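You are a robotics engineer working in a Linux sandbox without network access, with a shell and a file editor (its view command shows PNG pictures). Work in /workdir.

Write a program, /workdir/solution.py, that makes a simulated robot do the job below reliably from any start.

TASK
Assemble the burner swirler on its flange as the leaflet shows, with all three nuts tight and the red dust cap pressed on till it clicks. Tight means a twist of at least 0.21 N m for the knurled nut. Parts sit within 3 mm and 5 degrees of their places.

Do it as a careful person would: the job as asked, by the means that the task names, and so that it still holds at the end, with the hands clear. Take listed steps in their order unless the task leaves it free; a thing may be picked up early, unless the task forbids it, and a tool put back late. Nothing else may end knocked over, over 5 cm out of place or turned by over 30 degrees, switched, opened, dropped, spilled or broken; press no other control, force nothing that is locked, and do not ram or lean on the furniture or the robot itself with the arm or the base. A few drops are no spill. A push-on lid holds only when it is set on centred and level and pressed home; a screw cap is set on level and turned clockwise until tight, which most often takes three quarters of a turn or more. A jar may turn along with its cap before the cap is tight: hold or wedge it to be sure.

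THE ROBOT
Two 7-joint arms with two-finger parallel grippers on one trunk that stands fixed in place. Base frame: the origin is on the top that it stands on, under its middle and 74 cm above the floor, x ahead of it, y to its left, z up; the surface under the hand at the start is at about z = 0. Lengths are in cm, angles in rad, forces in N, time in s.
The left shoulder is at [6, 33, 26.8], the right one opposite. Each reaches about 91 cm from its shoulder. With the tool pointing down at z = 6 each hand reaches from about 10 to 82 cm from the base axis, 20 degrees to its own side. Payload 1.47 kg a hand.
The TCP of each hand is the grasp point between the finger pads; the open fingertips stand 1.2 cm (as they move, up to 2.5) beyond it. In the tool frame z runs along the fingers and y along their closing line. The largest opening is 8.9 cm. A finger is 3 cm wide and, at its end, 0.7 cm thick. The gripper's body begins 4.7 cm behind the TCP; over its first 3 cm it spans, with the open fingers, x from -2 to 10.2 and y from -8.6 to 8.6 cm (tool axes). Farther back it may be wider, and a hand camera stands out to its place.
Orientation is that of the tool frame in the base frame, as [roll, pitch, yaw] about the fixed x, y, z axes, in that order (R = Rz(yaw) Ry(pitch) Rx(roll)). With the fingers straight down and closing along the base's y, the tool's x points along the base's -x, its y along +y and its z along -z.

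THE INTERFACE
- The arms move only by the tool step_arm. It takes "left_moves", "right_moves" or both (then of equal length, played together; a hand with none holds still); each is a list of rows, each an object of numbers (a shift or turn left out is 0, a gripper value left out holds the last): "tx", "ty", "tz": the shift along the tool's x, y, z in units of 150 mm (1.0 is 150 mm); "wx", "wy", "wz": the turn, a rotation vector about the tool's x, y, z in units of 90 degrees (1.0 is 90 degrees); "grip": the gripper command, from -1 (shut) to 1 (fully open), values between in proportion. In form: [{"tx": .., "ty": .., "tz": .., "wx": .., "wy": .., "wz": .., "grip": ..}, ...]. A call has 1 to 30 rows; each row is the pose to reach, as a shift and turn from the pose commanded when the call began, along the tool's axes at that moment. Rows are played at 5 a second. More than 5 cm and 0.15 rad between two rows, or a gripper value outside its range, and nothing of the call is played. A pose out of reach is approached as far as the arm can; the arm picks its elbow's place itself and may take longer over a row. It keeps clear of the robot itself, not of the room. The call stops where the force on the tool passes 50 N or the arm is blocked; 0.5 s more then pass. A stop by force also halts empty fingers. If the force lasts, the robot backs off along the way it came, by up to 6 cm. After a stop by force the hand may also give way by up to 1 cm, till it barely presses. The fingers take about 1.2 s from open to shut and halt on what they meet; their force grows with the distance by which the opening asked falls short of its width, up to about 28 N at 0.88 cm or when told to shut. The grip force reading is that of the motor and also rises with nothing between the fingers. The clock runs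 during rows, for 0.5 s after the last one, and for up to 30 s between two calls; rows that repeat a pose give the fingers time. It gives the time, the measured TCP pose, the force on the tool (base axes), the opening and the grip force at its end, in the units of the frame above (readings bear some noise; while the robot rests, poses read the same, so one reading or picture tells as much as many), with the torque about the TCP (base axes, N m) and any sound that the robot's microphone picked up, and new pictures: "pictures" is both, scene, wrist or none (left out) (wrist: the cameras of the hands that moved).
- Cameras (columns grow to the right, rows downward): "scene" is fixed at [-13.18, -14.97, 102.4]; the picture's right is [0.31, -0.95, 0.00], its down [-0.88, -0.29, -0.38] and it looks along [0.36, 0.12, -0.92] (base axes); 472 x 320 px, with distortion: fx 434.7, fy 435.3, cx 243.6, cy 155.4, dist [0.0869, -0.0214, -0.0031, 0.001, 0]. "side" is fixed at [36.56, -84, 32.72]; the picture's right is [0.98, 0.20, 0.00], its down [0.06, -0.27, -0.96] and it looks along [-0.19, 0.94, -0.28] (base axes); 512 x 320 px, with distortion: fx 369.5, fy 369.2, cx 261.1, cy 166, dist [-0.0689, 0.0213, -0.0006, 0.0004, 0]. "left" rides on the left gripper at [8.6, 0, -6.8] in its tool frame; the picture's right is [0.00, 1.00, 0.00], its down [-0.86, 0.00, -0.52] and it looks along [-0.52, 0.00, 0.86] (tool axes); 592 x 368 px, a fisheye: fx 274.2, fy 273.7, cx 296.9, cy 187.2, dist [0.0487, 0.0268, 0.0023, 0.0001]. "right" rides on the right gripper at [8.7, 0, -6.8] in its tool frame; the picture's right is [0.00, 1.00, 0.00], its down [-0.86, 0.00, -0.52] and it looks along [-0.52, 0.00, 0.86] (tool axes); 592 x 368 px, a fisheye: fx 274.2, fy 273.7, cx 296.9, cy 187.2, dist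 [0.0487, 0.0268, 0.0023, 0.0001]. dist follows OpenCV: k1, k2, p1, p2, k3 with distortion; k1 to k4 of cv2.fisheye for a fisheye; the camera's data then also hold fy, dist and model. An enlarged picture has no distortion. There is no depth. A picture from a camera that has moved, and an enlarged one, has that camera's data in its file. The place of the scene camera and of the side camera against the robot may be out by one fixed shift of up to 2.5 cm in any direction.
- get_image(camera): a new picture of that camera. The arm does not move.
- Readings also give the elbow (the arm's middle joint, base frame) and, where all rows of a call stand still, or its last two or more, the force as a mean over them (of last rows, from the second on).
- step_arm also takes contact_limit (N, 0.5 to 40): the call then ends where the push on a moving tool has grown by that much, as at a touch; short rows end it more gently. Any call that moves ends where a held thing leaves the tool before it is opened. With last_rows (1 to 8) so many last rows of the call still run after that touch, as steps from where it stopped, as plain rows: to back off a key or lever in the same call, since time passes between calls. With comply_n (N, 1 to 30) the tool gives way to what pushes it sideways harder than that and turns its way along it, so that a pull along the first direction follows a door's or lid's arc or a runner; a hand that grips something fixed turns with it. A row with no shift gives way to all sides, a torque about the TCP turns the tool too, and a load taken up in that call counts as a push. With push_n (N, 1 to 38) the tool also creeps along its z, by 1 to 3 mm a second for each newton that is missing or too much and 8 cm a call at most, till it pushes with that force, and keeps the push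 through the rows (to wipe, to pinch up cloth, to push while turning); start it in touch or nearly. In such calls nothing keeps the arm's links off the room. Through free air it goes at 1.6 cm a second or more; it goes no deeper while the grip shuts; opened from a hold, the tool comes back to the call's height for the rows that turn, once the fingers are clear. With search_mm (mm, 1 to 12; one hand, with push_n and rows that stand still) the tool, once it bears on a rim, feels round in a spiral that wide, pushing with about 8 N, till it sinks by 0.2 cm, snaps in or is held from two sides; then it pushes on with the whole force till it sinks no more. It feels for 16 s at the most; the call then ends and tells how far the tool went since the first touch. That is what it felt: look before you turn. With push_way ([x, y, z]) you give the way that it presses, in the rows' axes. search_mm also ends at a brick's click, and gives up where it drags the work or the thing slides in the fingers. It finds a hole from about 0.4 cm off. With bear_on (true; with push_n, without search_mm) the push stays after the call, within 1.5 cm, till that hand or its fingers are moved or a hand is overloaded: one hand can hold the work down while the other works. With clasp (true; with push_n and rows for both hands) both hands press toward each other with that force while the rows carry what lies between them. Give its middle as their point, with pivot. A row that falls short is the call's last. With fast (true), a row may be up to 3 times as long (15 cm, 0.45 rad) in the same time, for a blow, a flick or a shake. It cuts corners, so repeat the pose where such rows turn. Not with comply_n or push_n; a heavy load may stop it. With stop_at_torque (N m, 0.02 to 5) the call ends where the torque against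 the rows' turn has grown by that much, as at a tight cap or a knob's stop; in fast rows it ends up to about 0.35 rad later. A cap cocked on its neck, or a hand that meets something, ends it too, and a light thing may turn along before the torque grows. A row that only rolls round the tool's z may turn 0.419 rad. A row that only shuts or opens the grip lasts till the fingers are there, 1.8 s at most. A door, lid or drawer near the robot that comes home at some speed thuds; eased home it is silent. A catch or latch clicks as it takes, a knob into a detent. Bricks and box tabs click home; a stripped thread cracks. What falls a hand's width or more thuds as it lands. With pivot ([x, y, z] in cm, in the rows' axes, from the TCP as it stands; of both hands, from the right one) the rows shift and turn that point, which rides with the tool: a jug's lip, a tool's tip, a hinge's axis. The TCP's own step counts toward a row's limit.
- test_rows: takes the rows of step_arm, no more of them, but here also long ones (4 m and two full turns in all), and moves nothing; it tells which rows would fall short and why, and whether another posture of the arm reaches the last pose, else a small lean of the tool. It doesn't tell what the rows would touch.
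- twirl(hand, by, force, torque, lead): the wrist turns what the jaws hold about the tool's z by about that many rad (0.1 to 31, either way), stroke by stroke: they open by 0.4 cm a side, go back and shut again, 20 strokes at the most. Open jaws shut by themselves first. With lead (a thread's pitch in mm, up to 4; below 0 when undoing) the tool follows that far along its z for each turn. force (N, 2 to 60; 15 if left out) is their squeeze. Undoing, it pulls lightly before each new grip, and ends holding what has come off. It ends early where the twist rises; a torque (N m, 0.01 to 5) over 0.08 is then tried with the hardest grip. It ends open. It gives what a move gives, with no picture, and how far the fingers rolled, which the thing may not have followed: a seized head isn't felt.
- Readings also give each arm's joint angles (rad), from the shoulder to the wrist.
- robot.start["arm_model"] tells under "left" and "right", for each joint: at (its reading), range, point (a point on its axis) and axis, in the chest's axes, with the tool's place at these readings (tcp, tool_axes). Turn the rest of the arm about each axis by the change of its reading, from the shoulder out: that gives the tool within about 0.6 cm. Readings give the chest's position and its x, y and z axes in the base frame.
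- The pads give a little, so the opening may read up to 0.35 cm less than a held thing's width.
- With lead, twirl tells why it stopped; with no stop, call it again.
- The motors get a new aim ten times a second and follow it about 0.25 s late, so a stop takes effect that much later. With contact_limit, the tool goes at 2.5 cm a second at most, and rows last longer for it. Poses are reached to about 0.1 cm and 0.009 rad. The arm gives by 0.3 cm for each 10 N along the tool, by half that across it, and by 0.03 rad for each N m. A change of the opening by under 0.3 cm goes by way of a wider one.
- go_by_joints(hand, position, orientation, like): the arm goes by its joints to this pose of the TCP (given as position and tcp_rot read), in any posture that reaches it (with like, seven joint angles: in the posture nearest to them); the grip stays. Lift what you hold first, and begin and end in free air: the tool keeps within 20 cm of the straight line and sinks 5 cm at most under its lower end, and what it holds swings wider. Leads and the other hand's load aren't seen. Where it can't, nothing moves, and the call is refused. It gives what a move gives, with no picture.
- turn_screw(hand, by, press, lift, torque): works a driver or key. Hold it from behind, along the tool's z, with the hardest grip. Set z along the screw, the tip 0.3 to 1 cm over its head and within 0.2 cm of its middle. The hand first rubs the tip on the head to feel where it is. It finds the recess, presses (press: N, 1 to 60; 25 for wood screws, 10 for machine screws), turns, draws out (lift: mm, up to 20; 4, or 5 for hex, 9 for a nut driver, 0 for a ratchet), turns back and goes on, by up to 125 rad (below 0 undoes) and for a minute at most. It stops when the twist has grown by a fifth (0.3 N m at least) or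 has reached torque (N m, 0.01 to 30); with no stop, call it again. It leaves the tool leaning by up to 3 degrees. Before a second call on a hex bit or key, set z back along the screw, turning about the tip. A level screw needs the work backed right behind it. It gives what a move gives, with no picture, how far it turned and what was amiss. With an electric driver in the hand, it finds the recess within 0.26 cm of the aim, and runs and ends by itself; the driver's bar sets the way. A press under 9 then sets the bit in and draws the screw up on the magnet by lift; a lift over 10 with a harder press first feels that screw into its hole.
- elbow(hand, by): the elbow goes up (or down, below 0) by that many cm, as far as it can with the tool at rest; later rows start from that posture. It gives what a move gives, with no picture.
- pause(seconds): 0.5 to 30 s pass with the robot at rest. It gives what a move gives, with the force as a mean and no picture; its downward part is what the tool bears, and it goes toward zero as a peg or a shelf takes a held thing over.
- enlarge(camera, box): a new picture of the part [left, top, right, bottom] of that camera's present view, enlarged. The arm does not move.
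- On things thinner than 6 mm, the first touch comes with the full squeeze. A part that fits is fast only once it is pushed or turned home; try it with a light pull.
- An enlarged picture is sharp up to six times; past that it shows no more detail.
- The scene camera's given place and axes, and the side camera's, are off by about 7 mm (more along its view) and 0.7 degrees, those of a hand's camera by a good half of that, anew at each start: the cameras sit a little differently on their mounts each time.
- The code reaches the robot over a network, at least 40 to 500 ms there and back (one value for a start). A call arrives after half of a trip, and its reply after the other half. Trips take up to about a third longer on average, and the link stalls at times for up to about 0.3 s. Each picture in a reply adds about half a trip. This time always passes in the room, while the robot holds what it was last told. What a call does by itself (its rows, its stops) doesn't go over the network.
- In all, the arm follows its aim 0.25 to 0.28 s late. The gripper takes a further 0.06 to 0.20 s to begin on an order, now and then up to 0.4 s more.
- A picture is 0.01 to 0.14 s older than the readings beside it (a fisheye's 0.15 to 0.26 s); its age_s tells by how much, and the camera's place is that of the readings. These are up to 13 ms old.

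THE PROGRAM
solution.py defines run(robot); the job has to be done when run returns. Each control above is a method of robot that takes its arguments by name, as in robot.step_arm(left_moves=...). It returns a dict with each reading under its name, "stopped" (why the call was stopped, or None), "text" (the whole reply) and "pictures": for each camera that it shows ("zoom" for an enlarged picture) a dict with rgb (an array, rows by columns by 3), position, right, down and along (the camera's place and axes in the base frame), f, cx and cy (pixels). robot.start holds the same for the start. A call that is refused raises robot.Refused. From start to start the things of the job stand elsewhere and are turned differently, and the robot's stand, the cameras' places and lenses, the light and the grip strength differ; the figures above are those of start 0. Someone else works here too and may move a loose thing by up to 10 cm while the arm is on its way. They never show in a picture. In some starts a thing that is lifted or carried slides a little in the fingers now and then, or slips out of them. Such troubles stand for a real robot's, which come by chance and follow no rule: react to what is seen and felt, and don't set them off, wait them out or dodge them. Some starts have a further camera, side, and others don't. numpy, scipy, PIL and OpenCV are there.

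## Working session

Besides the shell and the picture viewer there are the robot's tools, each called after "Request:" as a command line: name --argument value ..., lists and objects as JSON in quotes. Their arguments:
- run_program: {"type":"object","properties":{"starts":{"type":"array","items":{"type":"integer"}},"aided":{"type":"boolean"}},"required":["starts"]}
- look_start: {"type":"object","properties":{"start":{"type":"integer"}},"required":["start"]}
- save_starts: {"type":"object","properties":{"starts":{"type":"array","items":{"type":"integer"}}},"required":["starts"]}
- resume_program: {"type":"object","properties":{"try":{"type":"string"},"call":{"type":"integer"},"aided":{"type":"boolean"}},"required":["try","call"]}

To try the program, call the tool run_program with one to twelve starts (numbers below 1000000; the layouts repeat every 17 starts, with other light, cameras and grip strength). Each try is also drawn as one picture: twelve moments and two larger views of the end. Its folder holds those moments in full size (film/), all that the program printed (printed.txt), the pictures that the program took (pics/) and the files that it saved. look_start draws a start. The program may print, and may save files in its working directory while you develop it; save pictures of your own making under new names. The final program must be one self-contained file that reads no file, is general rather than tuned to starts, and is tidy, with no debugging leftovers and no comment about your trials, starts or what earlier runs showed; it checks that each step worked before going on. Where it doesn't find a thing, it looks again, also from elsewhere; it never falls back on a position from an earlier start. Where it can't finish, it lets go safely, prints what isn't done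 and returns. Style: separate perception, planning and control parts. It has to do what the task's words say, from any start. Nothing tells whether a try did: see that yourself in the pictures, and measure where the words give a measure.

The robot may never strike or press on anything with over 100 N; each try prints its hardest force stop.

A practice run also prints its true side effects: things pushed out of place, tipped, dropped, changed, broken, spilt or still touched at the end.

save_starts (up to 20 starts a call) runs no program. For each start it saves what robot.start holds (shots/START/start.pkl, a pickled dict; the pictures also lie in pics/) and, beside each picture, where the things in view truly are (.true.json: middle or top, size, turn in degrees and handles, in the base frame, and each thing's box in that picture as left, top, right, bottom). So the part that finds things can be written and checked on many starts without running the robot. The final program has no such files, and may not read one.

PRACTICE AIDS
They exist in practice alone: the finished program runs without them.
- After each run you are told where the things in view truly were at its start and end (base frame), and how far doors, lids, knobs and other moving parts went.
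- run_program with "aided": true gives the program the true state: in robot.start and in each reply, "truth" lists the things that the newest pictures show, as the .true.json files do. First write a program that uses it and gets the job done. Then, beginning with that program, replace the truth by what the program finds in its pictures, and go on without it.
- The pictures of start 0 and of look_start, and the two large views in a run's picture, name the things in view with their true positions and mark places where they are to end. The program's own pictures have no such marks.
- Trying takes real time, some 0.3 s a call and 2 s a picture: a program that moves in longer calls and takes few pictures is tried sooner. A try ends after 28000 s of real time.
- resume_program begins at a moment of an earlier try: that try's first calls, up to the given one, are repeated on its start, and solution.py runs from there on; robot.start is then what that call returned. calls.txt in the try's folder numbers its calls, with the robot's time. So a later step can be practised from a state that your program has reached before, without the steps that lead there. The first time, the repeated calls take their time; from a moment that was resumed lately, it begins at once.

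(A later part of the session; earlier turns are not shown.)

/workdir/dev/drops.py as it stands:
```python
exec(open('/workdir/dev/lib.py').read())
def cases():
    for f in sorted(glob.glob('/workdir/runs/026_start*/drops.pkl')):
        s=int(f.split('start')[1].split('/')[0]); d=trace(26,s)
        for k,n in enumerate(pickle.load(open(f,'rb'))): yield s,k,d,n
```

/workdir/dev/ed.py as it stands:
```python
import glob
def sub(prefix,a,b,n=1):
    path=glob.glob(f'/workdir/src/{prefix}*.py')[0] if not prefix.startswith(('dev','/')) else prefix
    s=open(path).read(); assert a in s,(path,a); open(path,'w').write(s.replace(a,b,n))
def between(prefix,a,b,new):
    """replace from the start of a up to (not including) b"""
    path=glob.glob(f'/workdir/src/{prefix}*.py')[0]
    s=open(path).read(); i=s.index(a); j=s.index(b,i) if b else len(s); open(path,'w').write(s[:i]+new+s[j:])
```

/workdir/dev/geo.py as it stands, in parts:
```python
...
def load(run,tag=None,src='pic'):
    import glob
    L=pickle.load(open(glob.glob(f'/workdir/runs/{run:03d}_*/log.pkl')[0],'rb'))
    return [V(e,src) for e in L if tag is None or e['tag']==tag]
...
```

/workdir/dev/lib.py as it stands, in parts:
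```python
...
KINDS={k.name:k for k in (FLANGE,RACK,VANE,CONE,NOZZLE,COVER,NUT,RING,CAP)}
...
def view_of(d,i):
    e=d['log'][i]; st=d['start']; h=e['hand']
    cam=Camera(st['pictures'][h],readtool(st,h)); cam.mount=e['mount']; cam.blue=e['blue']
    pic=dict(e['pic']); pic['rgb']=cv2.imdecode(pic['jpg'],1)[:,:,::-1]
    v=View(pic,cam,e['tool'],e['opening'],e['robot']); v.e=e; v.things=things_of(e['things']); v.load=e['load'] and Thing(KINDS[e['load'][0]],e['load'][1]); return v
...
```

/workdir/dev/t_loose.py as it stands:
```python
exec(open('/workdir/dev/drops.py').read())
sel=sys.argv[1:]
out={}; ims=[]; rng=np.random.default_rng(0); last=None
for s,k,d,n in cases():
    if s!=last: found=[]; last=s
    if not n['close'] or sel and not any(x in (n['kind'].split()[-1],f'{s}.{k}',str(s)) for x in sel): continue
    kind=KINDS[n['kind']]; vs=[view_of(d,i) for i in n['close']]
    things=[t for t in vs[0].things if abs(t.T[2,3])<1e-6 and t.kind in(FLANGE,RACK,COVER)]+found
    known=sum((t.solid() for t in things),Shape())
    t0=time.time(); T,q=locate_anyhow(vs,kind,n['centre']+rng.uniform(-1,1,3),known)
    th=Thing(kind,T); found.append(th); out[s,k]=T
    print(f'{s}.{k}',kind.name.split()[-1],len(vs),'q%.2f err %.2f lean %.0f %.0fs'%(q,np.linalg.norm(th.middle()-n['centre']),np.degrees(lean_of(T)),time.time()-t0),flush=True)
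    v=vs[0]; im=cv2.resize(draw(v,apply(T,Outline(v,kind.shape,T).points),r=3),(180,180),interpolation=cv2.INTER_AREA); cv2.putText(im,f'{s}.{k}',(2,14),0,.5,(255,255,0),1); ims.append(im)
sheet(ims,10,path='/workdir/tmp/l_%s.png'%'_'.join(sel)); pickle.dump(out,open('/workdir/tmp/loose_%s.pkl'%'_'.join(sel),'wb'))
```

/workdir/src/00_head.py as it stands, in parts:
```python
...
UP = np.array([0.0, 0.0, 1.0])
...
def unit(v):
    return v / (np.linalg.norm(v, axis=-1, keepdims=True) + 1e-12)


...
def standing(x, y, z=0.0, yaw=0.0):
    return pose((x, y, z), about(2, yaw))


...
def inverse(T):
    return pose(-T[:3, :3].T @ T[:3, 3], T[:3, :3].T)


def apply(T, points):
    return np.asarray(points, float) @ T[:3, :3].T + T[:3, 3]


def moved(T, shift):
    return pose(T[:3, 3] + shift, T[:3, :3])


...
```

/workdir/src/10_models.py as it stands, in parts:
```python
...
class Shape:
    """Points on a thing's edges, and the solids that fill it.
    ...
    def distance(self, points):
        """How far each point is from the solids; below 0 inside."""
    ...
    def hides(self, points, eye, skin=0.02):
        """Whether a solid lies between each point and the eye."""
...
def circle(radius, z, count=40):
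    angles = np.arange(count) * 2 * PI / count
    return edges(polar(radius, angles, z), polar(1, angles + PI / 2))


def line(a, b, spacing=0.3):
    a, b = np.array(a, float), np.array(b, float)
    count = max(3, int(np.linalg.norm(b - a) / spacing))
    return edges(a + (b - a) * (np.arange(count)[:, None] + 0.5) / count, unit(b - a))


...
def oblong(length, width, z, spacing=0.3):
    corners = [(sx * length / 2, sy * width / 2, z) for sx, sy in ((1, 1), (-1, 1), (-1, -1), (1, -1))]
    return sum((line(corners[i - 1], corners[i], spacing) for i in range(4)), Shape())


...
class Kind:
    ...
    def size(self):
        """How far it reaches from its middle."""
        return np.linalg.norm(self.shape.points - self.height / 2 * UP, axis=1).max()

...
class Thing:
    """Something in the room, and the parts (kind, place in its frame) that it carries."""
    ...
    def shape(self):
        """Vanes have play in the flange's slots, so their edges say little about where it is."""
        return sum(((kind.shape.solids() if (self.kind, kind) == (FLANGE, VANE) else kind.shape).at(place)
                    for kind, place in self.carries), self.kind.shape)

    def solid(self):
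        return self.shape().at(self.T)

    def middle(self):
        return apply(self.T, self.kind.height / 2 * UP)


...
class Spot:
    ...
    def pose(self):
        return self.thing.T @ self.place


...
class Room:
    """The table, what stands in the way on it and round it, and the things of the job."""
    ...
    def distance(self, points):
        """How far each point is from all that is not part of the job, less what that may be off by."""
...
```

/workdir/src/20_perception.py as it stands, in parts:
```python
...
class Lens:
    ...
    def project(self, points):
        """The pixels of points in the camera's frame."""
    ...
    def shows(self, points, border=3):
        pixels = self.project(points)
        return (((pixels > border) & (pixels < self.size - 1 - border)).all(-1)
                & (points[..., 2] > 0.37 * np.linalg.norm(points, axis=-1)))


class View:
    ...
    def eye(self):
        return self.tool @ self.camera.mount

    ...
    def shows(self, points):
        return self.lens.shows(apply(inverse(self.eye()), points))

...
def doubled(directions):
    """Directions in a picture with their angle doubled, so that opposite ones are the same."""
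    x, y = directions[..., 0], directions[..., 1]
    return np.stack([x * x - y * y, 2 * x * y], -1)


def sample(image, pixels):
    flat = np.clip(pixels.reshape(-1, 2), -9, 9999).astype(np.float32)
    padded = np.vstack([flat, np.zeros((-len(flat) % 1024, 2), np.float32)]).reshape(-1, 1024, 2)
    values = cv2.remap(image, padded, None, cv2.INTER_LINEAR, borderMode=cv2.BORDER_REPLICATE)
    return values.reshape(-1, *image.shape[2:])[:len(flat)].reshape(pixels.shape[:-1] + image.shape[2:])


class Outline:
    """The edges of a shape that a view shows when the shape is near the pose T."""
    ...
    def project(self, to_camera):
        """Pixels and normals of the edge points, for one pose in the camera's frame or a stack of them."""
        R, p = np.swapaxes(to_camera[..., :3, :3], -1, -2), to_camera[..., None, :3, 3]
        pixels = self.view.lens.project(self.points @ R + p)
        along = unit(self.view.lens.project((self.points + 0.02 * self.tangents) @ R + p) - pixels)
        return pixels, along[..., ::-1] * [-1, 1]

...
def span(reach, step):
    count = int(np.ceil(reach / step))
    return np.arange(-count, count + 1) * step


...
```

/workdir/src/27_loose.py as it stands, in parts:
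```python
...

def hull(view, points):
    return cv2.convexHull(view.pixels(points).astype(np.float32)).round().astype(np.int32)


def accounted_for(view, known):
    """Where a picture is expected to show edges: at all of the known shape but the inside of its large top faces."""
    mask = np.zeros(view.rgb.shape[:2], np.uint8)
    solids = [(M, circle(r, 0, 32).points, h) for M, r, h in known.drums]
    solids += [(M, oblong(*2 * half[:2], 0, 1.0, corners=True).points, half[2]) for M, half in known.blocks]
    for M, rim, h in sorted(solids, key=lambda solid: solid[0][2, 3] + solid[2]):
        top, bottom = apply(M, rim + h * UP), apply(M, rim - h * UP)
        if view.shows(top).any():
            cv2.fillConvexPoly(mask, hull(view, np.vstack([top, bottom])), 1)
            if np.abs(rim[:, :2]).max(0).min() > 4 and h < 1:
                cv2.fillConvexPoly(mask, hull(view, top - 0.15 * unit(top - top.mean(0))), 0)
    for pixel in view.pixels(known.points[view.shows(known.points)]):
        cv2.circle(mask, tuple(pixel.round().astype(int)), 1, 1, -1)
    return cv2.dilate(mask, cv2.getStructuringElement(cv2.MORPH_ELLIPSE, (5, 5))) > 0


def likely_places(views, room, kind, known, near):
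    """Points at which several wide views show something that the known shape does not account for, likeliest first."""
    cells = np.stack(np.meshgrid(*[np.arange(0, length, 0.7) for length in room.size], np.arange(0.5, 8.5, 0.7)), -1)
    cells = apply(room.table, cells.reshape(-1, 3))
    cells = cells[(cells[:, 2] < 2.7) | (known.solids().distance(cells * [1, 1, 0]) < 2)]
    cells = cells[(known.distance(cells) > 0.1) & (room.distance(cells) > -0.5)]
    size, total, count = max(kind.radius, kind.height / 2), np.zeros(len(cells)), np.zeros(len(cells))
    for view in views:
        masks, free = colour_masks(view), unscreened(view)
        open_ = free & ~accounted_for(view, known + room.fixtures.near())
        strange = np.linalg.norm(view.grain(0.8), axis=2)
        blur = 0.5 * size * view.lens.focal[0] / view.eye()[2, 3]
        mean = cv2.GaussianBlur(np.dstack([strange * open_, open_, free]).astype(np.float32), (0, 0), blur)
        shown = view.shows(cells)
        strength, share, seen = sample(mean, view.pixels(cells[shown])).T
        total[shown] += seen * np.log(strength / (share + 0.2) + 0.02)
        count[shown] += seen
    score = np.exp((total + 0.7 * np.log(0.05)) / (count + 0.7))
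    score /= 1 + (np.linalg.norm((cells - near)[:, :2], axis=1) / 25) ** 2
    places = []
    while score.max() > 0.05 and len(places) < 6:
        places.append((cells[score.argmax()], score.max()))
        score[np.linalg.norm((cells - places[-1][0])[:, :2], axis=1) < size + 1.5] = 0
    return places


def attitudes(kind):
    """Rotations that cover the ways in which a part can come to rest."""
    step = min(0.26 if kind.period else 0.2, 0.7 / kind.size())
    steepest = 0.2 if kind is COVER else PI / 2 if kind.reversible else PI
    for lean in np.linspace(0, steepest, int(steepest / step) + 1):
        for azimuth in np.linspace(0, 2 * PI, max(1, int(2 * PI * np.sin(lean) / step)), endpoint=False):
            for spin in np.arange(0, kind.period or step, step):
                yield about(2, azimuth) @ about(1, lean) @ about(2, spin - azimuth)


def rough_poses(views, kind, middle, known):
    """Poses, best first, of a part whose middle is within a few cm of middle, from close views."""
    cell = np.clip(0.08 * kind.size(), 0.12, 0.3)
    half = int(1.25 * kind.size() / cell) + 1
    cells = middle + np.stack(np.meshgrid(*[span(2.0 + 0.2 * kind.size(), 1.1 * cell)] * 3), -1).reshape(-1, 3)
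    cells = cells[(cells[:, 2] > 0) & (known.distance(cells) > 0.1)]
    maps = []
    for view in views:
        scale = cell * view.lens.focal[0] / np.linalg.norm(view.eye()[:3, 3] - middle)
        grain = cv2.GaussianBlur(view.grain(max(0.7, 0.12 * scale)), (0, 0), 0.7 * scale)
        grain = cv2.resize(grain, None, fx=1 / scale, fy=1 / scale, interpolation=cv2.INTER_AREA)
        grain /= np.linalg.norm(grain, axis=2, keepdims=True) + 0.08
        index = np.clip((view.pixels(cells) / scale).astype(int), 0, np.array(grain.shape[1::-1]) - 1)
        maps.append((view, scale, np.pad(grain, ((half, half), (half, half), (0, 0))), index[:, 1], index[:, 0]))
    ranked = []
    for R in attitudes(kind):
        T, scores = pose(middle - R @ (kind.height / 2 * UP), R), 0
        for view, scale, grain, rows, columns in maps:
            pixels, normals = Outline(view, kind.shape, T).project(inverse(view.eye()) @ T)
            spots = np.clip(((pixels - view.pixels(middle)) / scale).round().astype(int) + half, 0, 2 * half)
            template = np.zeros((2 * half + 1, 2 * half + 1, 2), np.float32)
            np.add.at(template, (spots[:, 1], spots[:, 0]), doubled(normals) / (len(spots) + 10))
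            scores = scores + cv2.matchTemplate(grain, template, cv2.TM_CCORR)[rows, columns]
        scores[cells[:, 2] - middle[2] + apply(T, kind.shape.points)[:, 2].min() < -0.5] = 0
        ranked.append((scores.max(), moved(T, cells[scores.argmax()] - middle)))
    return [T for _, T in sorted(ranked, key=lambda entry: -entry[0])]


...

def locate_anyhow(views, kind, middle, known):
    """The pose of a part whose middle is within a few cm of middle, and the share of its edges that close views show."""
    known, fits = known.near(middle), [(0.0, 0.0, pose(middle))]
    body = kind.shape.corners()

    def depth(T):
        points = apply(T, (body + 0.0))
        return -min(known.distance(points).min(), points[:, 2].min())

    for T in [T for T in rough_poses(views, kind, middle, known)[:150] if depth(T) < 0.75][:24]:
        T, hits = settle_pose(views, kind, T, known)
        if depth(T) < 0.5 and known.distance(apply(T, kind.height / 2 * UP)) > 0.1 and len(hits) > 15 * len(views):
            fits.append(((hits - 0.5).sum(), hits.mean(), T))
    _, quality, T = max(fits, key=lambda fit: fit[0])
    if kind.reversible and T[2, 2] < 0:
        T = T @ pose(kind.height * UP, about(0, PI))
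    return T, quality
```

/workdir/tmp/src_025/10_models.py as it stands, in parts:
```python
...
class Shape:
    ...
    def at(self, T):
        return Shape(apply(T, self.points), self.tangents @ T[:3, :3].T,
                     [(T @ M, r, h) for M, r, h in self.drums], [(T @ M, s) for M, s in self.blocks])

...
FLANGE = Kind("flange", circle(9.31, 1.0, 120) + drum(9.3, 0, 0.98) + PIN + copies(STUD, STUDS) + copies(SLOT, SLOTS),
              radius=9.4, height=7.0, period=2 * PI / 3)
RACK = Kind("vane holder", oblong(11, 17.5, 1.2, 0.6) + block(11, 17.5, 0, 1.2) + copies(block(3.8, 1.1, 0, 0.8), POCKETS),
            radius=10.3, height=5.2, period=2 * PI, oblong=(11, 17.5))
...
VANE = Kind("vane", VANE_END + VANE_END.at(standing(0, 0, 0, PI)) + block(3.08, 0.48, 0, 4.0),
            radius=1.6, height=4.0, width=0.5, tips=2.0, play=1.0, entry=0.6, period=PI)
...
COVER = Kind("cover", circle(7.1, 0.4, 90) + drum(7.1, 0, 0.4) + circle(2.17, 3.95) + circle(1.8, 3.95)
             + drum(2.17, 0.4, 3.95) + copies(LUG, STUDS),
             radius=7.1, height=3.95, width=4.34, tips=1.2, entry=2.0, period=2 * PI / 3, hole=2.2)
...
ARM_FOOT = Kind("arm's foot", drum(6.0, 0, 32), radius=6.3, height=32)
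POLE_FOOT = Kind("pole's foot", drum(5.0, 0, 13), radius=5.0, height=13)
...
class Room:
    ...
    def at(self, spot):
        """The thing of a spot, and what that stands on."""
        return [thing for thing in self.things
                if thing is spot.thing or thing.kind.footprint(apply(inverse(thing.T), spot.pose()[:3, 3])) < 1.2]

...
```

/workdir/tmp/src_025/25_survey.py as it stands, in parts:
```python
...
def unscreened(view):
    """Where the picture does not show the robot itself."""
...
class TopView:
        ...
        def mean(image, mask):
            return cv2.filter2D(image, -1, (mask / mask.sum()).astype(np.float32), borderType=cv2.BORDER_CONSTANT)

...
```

View /workdir/tmp/a.png

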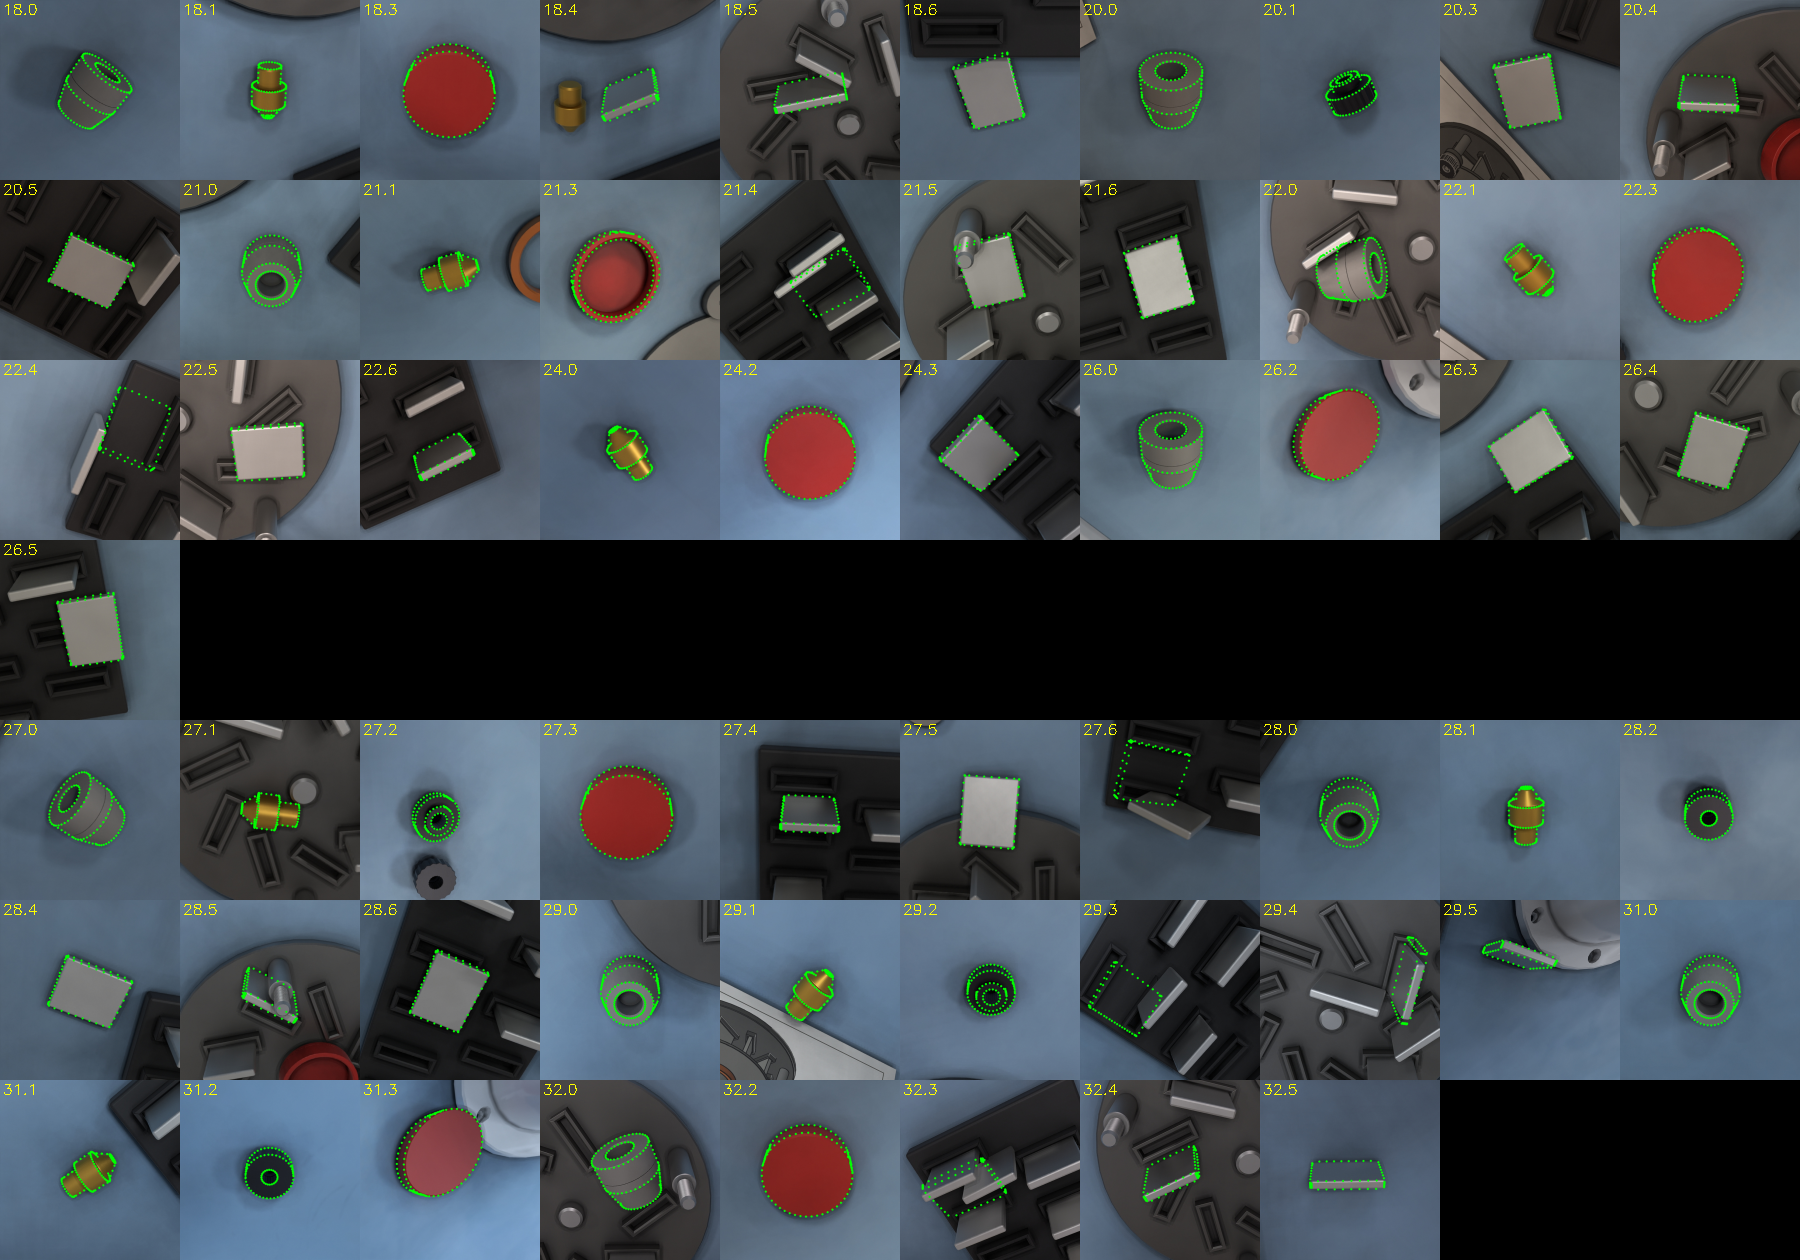

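```bash
cd /workdir; python3 - <<'E'
exec(open('dev/ed.py').read())
sub('27','def rough_poses(views, kind, middle, known):','def rough_poses(views, kind, middle, reach, known):')
sub('27','span(2.0 + 0.2 * kind.size(), 1.1 * cell)','span(reach, 1.1 * cell)')
sub('27','def locate_anyhow(views, kind, middle, known):','def locate_anyhow(views, kind, middle, reach, known):')
sub('27','rough_poses(views, kind, middle, known)[','rough_poses(views, kind, middle, reach, known)[')
sub('27','''    solids += [(M, oblong(*2 * half[:2], 0, 1.0, corners=True).points, half[2]) for M, half in known.blocks]''',
'''    solids += [(M, half * [(1, 1, 0), (-1, 1, 0), (-1, -1, 0), (1, -1, 0)], half[2]) for M, half in known.blocks]''')
sub('dev/t_loose.py',"n['centre']+rng.uniform(-1,1,3),known)","n['centre']+rng.uniform(-1,1,3)*(not EXACT),0.25 if EXACT else 2.0+.2*kind.size(),known)")
sub('dev/t_loose.py',"sel=sys.argv[1:]","sel=sys.argv[1:]; EXACT='exact' in sel")
E
export OMP_NUM_THREADS=1; (timeout 560 python3 dev/t_loose.py exact 18 20 21 22 24 26 > tmp/l1.txt 2>&1 & timeout 560 python3 dev/t_loose.py exact 27 28 29 31 32 > tmp/l2.txt 2>&1; wait); cat tmp/l1.txt tmp/l2.txt | awk '{if (substr($4,2)+0<0.9 || $6+0>0.16 || $1~/21.4|22.4|27.6|29.3|29.4|32.3/) print}'
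```

```text
18.0 cone 4 q0.87 err 0.06 lean 90 6s
21.4 vane 4 q0.80 err 0.60 lean 90 11s
22.0 cone 4 q0.89 err 0.05 lean 108 5s
22.4 vane 4 q0.98 err 0.03 lean 90 13s
27.6 vane 4 q0.98 err 0.03 lean 63 14s
29.3 vane 4 q0.97 err 0.06 lean 0 13s
29.4 vane 4 q0.99 err 0.03 lean 79 13s
31.3 cap 4 q0.94 err 0.23 lean 2 5s
32.3 vane 4 q0.96 err 0.05 lean 1 13s
```

```bash
cd /workdir; cat > dev/t_rough.py <<'E'
exec(open('/workdir/dev/drops.py').read())
GT={}
for f in glob.glob('/workdir/tmp/loose_exact*.pkl'): GT.update(pickle.load(open(f,'rb')))
def rough(views, kind, middle, reach, known, variants):
    cell = np.clip(0.08 * kind.size(), 0.12, 0.3)
    half = int(1.25 * kind.size() / cell) + 1
    cells = middle + np.stack(np.meshgrid(*[span(reach, 1.1 * cell)] * 3), -1).reshape(-1, 3)
    cells = cells[(cells[:, 2] > 0) & (known.distance(cells) > 0.1)]
    allmaps=[]
    for sat,sup,soft in variants:
      maps = []
      for view in views:
        scale = cell * view.lens.focal[0] / np.linalg.norm(view.eye()[:3, 3] - middle)
        g=view.grain(max(0.7, 0.12 * scale))
        if soft: g=g*np.linalg.norm(g,axis=2,keepdims=True)**soft
        if sup: g=g*(1-sup*accounted_for(view,known))[...,None].astype(np.float32)
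        grain = cv2.GaussianBlur(g, (0, 0), 0.7 * scale)
        grain = cv2.resize(grain, None, fx=1 / scale, fy=1 / scale, interpolation=cv2.INTER_AREA)
        grain /= np.linalg.norm(grain, axis=2, keepdims=True) + sat
        index = np.clip((view.pixels(cells) / scale).astype(int), 0, np.array(grain.shape[1::-1]) - 1)
        maps.append((view, scale, np.pad(grain, ((half, half), (half, half), (0, 0))), index[:, 1], index[:, 0]))
      allmaps.append(maps)
    ranked = [[] for _ in variants]
    for R in attitudes(kind):
        T = pose(middle - R @ (kind.height / 2 * UP), R); tm=[]
        for view, scale, grain, rows, columns in maps:
            pixels, normals = Outline(view, kind.shape, T).project(inverse(view.eye()) @ T)
            spots = np.clip(((pixels - view.pixels(middle)) / scale).round().astype(int) + half, 0, 2 * half)
            template = np.zeros((2 * half + 1, 2 * half + 1, 2), np.float32)
            np.add.at(template, (spots[:, 1], spots[:, 0]), doubled(normals) / (len(spots) + 10)); tm.append(template)
        low=cells[:, 2] - middle[2] + apply(T, kind.shape.points)[:, 2].min() < -0.5
        for mp,rk in zip(allmaps,ranked):
            scores=sum(cv2.matchTemplate(m[2], t, cv2.TM_CCORR)[m[3], m[4]] for m,t in zip(mp,tm)); scores[low]=0
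            rk.append((scores.max(), moved(T, cells[scores.argmax()] - middle)))
    return [[T for _, T in sorted(r, key=lambda entry: -entry[0])] for r in ranked]
V=[(.08,0,0),(.3,0,0),(.08,0,1),(.3,0,1),(.08,0,2),(.3,0,2),(.3,.6,0),(.1,.6,2)]
rng=np.random.default_rng(1); last=None
for s,k,d,n in cases():
    if s!=last: found=[]; last=s
    if not n['close']: continue
    kind=KINDS[n['kind']]; G=GT[s,k]
    if f'{s}.{k}' in sys.argv[1:]:
        vs=[view_of(d,i) for i in n['close']]
        known=sum((t.solid() for t in [t for t in vs[0].things if abs(t.T[2,3])<1e-6 and t.kind in(FLANGE,RACK,COVER)]+found),Shape())
        out=[]
        for r in rough(vs,kind,n['centre']+rng.uniform(-1,1,3),2.5,known,V):
            ok=[i for i,T in enumerate(r) if np.linalg.norm(Thing(kind,T).middle()-n['centre'])<.5 and (np.abs(np.diag(T[:3,:3].T@G[:3,:3])).min()>.94 if kind is VANE else T[:3,2]@G[:3,2]>.94)]
            out.append(ok[0] if ok else -1)
        print(f'{s}.{k}',out,flush=True)
    found.append(Thing(kind,G))
E
export OMP_NUM_THREADS=1; (timeout 560 python3 dev/t_rough.py 21.4 22.4 27.6 29.3 29.4 32.3 20.1 22.1 27.1 22.0 > tmp/l1.txt 2>&1 & timeout 560 python3 dev/t_rough.py 27.4 18.5 20.4 22.6 28.5 32.4 29.5 18.4 32.0 27.2 > tmp/l2.txt 2>&1; wait); paste tmp/l1.txt tmp/l2.txt
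```

```text
20.1 [11, 2, 0, 0, 0, 0, 2, 0]	18.4 [2, 0, 0, 1, 0, 10, 0, 4]
21.4 [172, -1, 207, 241, 207, 250, -1, 201]	18.5 [19, 12, 7, 3, 2, 1, 4, 0]
22.0 [0, 0, 0, 0, 0, 0, 0, 0]	20.4 [27, 44, 14, 42, 11, 41, 13, 6]
22.1 [0, 0, 0, 0, 0, 0, 0, 0]	22.6 [0, 0, 0, 0, 0, 0, 0, 0]
22.4 [5, 5, 3, 3, 3, 3, 1, 0]	27.2 [0, 0, 0, 0, 0, 0, 0, 0]
27.1 [3, 2, 0, 0, 0, 0, 3, 0]	27.4 [65, 50, 24, 12, 8, 2, 19, 5]
27.6 [76, 82, 34, 38, 8, 9, 57, 2]	28.5 [0, 0, 0, 0, 0, 0, 0, 0]
29.3 [272, 571, 169, 301, 131, 227, 426, 39]	29.5 [0, 0, 0, 0, 0, 0, 0, 0]
29.4 [8, 9, 4, 5, 1, 4, 1, 0]	32.0 [0, 0, 0, 0, 0, 0, 0, 0]
32.3 [195, 203, 88, 138, 51, 106, 26, 2]	
```

```bash
cd /workdir; python3 - <<'E'
exec(open('dev/ed.py').read())
sub('dev/t_rough.py',"doubled(normals) / (len(spots) + 10)); tm.append(template)","doubled(normals)); L=np.linalg.norm(template,axis=2,keepdims=True); template/=np.maximum(L,1); template/=np.minimum(L,1).sum()+10; tm.append(template)")
sub('dev/t_rough.py',"V=[(.08,0,0),(.3,0,0),(.08,0,1),(.3,0,1),(.08,0,2),(.3,0,2),(.3,.6,0),(.1,.6,2)]","V=[(.1,.6,2),(.1,.8,2),(.03,.8,2),(.1,.8,1),(.05,.6,3),(.03,.95,2)]")
E
export OMP_NUM_THREADS=1; (timeout 560 python3 dev/t_rough.py 21.4 22.4 27.6 29.3 29.4 32.3 20.1 22.1 27.1 22.0 21.6 24.3 > tmp/l1.txt 2>&1 & timeout 560 python3 dev/t_rough.py 27.4 18.5 20.4 22.6 28.5 32.4 29.5 18.4 32.0 27.2 21.5 26.4 > tmp/l2.txt 2>&1; wait); paste tmp/l1.txt tmp/l2.txt
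```

```text
20.1 [0, 0, 0, 0, 0, 0]	18.4 [0, 0, 0, 0, 0, 0]
21.4 [19, 13, 27, 30, 16, 31]	18.5 [0, 0, 0, 0, 0, 0]
21.6 [0, 0, 0, 0, 0, 0]	20.4 [0, 0, 0, 0, 0, 0]
22.0 [0, 0, 0, 0, 0, 0]	21.5 [0, 0, 0, 0, 0, 0]
22.1 [0, 0, 0, 0, 0, 0]	22.6 [0, 0, 0, 0, 0, 0]
22.4 [0, 0, 0, 0, 0, 0]	26.4 [0, 0, 0, 0, 0, 0]
24.3 [0, 0, 0, 0, 0, 0]	27.2 [0, 0, 0, 0, 0, 0]
27.1 [0, 0, 0, 0, 0, 0]	27.4 [0, 0, 0, 0, 0, 0]
27.6 [0, 0, 0, 0, 0, 0]	28.5 [0, 0, 0, 0, 0, 0]
29.3 [0, 0, 0, 0, 0, 0]	29.5 [0, 0, 0, 0, 0, 0]
29.4 [0, 0, 0, 0, 0, 0]	32.0 [0, 0, 0, 0, 0, 0]
32.3 [0, 0, 0, 0, 0, 0]	
```

```bash
cd /workdir; python3 - <<'E'
exec(open('dev/ed.py').read())
between('27','def likely_places','def attitudes','''def new_edges(view, known, blur, rest=0.0):
    """The grain of a picture's clear edges, of which only the share rest is left where known things account for them."""
    grain = view.grain(blur)
    return grain * (grain ** 2).sum(2, keepdims=True) * np.where(accounted_for(view, known), rest, 1).astype(np.float32)[..., None]


def likely_places(views, room, kind, known, near):
    """Points at which several wide views show something that the known shape does not account for, likeliest first."""
    cells = np.stack(np.meshgrid(*[np.arange(0, length, 0.7) for length in room.size], np.arange(0.4, 8.5, 0.8)), -1)
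    cells = apply(room.table, cells[(cells[..., 2] < 2.7) | (known.distance(apply(room.table, cells[:, :, :1])) < 2)])
    cells = cells[(known.distance(cells) > 0.1) & (room.distance(cells) > -0.6)]
    total, count = np.zeros(len(cells)), np.zeros(len(cells))
    for view in views:
        free = unscreened(view) & ~covered_by(view, view.fingers)
        strength = np.linalg.norm(new_edges(view, known, 0.8, 0.1), axis=2) * free
        blur = 0.45 * kind.size() * view.lens.focal[0] / view.eye()[2, 3]
        shown = view.shows(cells)
        shown[shown] = ~room.fixtures.hides(cells[shown], view.eye()[:3, 3])
        strength, seen = sample(cv2.GaussianBlur(np.dstack([strength, free]).astype(np.float32), (0, 0), blur), view.pixels(cells[shown])).T
        total[shown] += seen ** 2 * np.log(strength + 0.003)
        count[shown] += seen ** 2
    score = np.exp((total + 0.7 * np.log(0.005)) / (count + 0.7))
    score /= 1 + (np.linalg.norm((cells - near)[:, :2], axis=1) / 20) ** 2
    while score.max() > 0.004:
        best = cells[score.argmax()]
        yield best, score.max()
        score[np.linalg.norm((cells - best)[:, :2], axis=1) < kind.size() + 1] = 0


''')
between('27','def hull','def new_edges','''def fill(mask, view, points, value):
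    if view.shows(points).any():
        cv2.fillConvexPoly(mask, cv2.convexHull(view.pixels(points).astype(np.float32)).round().astype(np.int32), value)


def covered_by(view, shape, plates=True):
    """Where a picture shows a shape's solids; without plates, not the inside of their large, flat tops."""
    mask = np.zeros(view.rgb.shape[:2], np.uint8)
    solids = [(M, circle(r, 0, 32).points, h) for M, r, h in shape.drums]
    solids += [(M, oblong(*2 * half[:2], 0, 0.2).points, half[2]) for M, half in shape.blocks]
    for M, rim, h in sorted(solids, key=lambda solid: solid[0][2, 3] + solid[2]):
        top = apply(M, rim + h * UP)
        fill(mask, view, np.vstack([top, apply(M, rim - h * UP)]), 1)
        if not plates and np.abs(rim[:, :2]).max(0).min() > 4 and h < 1:
            fill(mask, view, top - 0.2 * unit(top - top.mean(0)), 0)
    return cv2.dilate(mask, cv2.getStructuringElement(cv2.MORPH_ELLIPSE, (7, 7))) > 0


''')
sub('27','np.where(accounted_for(view, known), rest, 1)','np.where(covered_by(view, known, False), rest, 1)')
sub('27','''cv2.GaussianBlur(view.grain(max(0.7, 0.12 * scale)), (0, 0), 0.7 * scale)''','cv2.GaussianBlur(new_edges(view, known, max(0.7, 0.12 * scale), 0.3), (0, 0), 0.7 * scale)')
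sub('27','keepdims=True) + 0.08','keepdims=True) + 0.1')
sub('27','''doubled(normals) / (len(spots) + 10))
''','''doubled(normals))
            length = np.linalg.norm(template, axis=2, keepdims=True)
            template /= np.maximum(length, 1) * (np.minimum(length, 1).sum() + 10)
''')
sub('27','[:150] if depth(T) < 0.75][:24]','[:80] if depth(T) < 0.75][:16]')
E
cat > dev/t_places.py <<'E'
exec(open('/workdir/dev/drops.py').read())
import itertools
GT={}
for f in glob.glob('/workdir/tmp/loose_exact*.pkl'): GT.update(pickle.load(open(f,'rb')))
last=None; line=[]
feet=[Thing(POLE_FOOT,pose())]+[Thing(ARM_FOOT,standing(6,y)) for y in(33,-33)]
for s,k,d,n in cases():
    if s!=last: found=[]; last=s; print(' | '.join(line),flush=True); line=[]
    if not n['close'] or sys.argv[1:] and str(s) not in sys.argv[1:]: continue
    kind=KINDS[n['kind']]; vs=[view_of(d,i) for i in n['wide']]; S=d['states'][0]
    room=Room(S['table'],S['size'],Shape(drums=S['fixtures'][0],blocks=S['fixtures'][1]),S['clutter'])
    things=[t for t in vs[0].things if t.T[2,3]==0 and all(np.linalg.norm(t.middle()-f.middle())>.5 for f in found)]+found+feet
    known=sum((t.solid() for t in things),Shape()); t0=time.time()
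    ps=list(itertools.islice(likely_places(vs,room,kind,known,n['at'][:3,3]),8))
    ok=[i for i,(p,sc) in enumerate(ps) if np.abs(p-n['centre']).max()<2.4]
    line.append(f'{s}.{k} {kind.name.split()[-1]} '+('#%d e%.1f %.0f/%.0f'%(ok[0],np.abs(ps[ok[0]][0]-n['centre']).max(),1e3*ps[ok[0]][1],1e3*ps[1 if ok[0]==0 and len(ps)>1 else 0][1]) if ok else 'NONE')+(' '+str(ps[0][0].round()) if ps and (not ok or ok[0]) else ''))
    found.append(Thing(kind,GT[s,k]))
print(' | '.join(line),'%.1fs'%(time.time()-t0))
E
export OMP_NUM_THREADS=1; (timeout 560 python3 dev/t_places.py 18 20 21 22 24 26 > tmp/l1.txt 2>&1 & timeout 560 python3 dev/t_places.py 27 28 29 31 32 > tmp/l2.txt 2>&1; wait); cat tmp/l1.txt tmp/l2.txt | grep .
```

```text
Traceback (most recent call last):
  File "/workdir/dev/t_places.py", line 14, in <module>
    ps=list(itertools.islice(likely_places(vs,room,kind,known,n['at'][:3,3]),8))
  File "/workdir/src/27_loose.py", line 38, in likely_places
    free = unscreened(view) & ~covered_by(view, view.fingers)
                               ~~~~~~~~~~^^^^^^^^^^^^^^^^^^^^
  File "/workdir/src/27_loose.py", line 16, in covered_by
    solids += [(M, oblong(*2 * half[:2], 0, 0.2).points, half[2]) for M, half in shape.blocks]
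                   ~~~~~~^^^^^^^^^^^^^^^^^^^^^^^
  File "/workdir/src/10_models.py", line 96, in oblong
    return sum((line(corners[i - 1], corners[i], spacing) for i in range(4)), Shape())
  File "/workdir/src/10_models.py", line 96, in <genexpr>
    return sum((line(corners[i - 1], corners[i], spacing) for i in range(4)), Shape())
                ~~~~^^^^^^^^^^^^^^^^^^^^^^^^^^^^^^^^^^^^^
TypeError: 'list' object is not callable
Traceback (most recent call last):
  File "/workdir/dev/t_places.py", line 14, in <module>
    ps=list(itertools.islice(likely_places(vs,room,kind,known,n['at'][:3,3]),8))
  File "/workdir/src/27_loose.py", line 38, in likely_places
    free = unscreened(view) & ~covered_by(view, view.fingers)
                               ~~~~~~~~~~^^^^^^^^^^^^^^^^^^^^
  File "/workdir/src/27_loose.py", line 16, in covered_by
    solids += [(M, oblong(*2 * half[:2], 0, 0.2).points, half[2]) for M, half in shape.blocks]
                   ~~~~~~^^^^^^^^^^^^^^^^^^^^^^^
  File "/workdir/src/10_models.py", line 96, in oblong
    return sum((line(corners[i - 1], corners[i], spacing) for i in range(4)), Shape())
  File "/workdir/src/10_models.py", line 96, in <genexpr>
    return sum((line(corners[i - 1], corners[i], spacing) for i in range(4)), Shape())
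                ~~~~^^^^^^^^^^^^^^^^^^^^^^^^^^^^^^^^^^^^^
TypeError: 'list' object is not callable
```

```bash
cd /workdir; sed -i 's/\bline\b/row_/g' dev/t_places.py; export OMP_NUM_THREADS=1; (timeout 560 python3 dev/t_places.py 18 20 21 22 24 26 > tmp/l1.txt 2>&1 & timeout 560 python3 dev/t_places.py 27 28 29 31 32 > tmp/l2.txt 2>&1; wait); cat tmp/l1.txt tmp/l2.txt | grep . | cut -c1-400
```

```text
18.0 cone #0 e1.5 59/44 | 18.1 nozzle #0 e0.4 120/60 | 18.3 cap #0 e2.0 79/65 | 18.4 vane #0 e0.2 105/71 | 18.5 vane #0 e0.7 94/63 | 18.6 vane #0 e1.1 84/59
20.0 cone #3 e1.9 63/77 [51. 65.  2.] | 20.1 nut #0 e0.6 144/106 | 20.3 vane #4 e1.8 67/91 [29. 16.  3.] | 20.4 vane #0 e0.6 84/83 | 20.5 vane #0 e2.1 75/68
21.0 cone #0 e0.4 143/103 | 21.1 nozzle #0 e0.6 136/51 | 21.3 cap #1 e1.2 109/110 [ 22. -24.   1.] | 21.4 vane #0 e2.0 62/49 | 21.5 vane #0 e2.0 82/78 | 21.6 vane #0 e1.7 73/60
22.0 cone #0 e1.9 75/58 | 22.1 nozzle #0 e0.6 148/128 | 22.3 cap #1 e2.2 87/94 [ 29. -27.   0.] | 22.4 vane #0 e0.6 79/42 | 22.5 vane #0 e2.0 75/62 | 22.6 vane #0 e2.0 68/40
24.0 nozzle #0 e0.3 137/88 | 24.2 cap #0 e2.1 91/72 | 24.3 vane #2 e2.2 57/73 [39. 33.  2.]
26.0 cone #0 e1.3 94/53 | 26.2 cap #1 e2.3 71/107 [ 15. -24.   0.] | 26.3 vane #0 e1.8 77/72 | 26.4 vane #2 e1.5 70/83 [48. 26.  2.] | 26.5 vane #0 e1.5 90/87
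 1.5s
27.0 cone #0 e1.6 62/34 | 27.1 nozzle #0 e0.8 150/72 | 27.2 nut #0 e0.8 143/89 | 27.3 cap #1 e2.1 67/75 [ 9. 11.  0.] | 27.4 vane #0 e0.4 91/71 | 27.5 vane #0 e1.9 81/54 | 27.6 vane #1 e1.4 74/78 [65. 18.  2.]
28.0 cone #0 e0.4 130/37 | 28.1 nozzle #0 e0.6 167/61 | 28.2 nut #0 e1.2 142/58 | 28.4 vane #0 e1.7 85/63 | 28.5 vane #1 e1.0 71/83 [31. 17.  3.] | 28.6 vane #0 e1.6 78/61
29.0 cone #0 e0.4 121/55 | 29.1 nozzle #0 e0.6 134/127 | 29.2 nut #0 e0.7 143/59 | 29.3 vane #0 e1.0 89/52 | 29.4 vane #0 e0.7 117/50 | 29.5 vane #0 e2.0 65/43
31.0 cone #0 e0.5 140/65 | 31.1 nozzle #0 e0.6 164/95 | 31.2 nut #0 e1.2 143/106 | 31.3 cap #0 e2.2 102/63
32.0 cone #1 e2.2 64/68 [51. 14.  2.] | 32.2 cap #0 e2.0 78/67 | 32.3 vane #0 e0.7 94/81 | 32.4 vane #0 e0.6 72/71 | 32.5 vane #0 e0.4 104/61 1.5s
```

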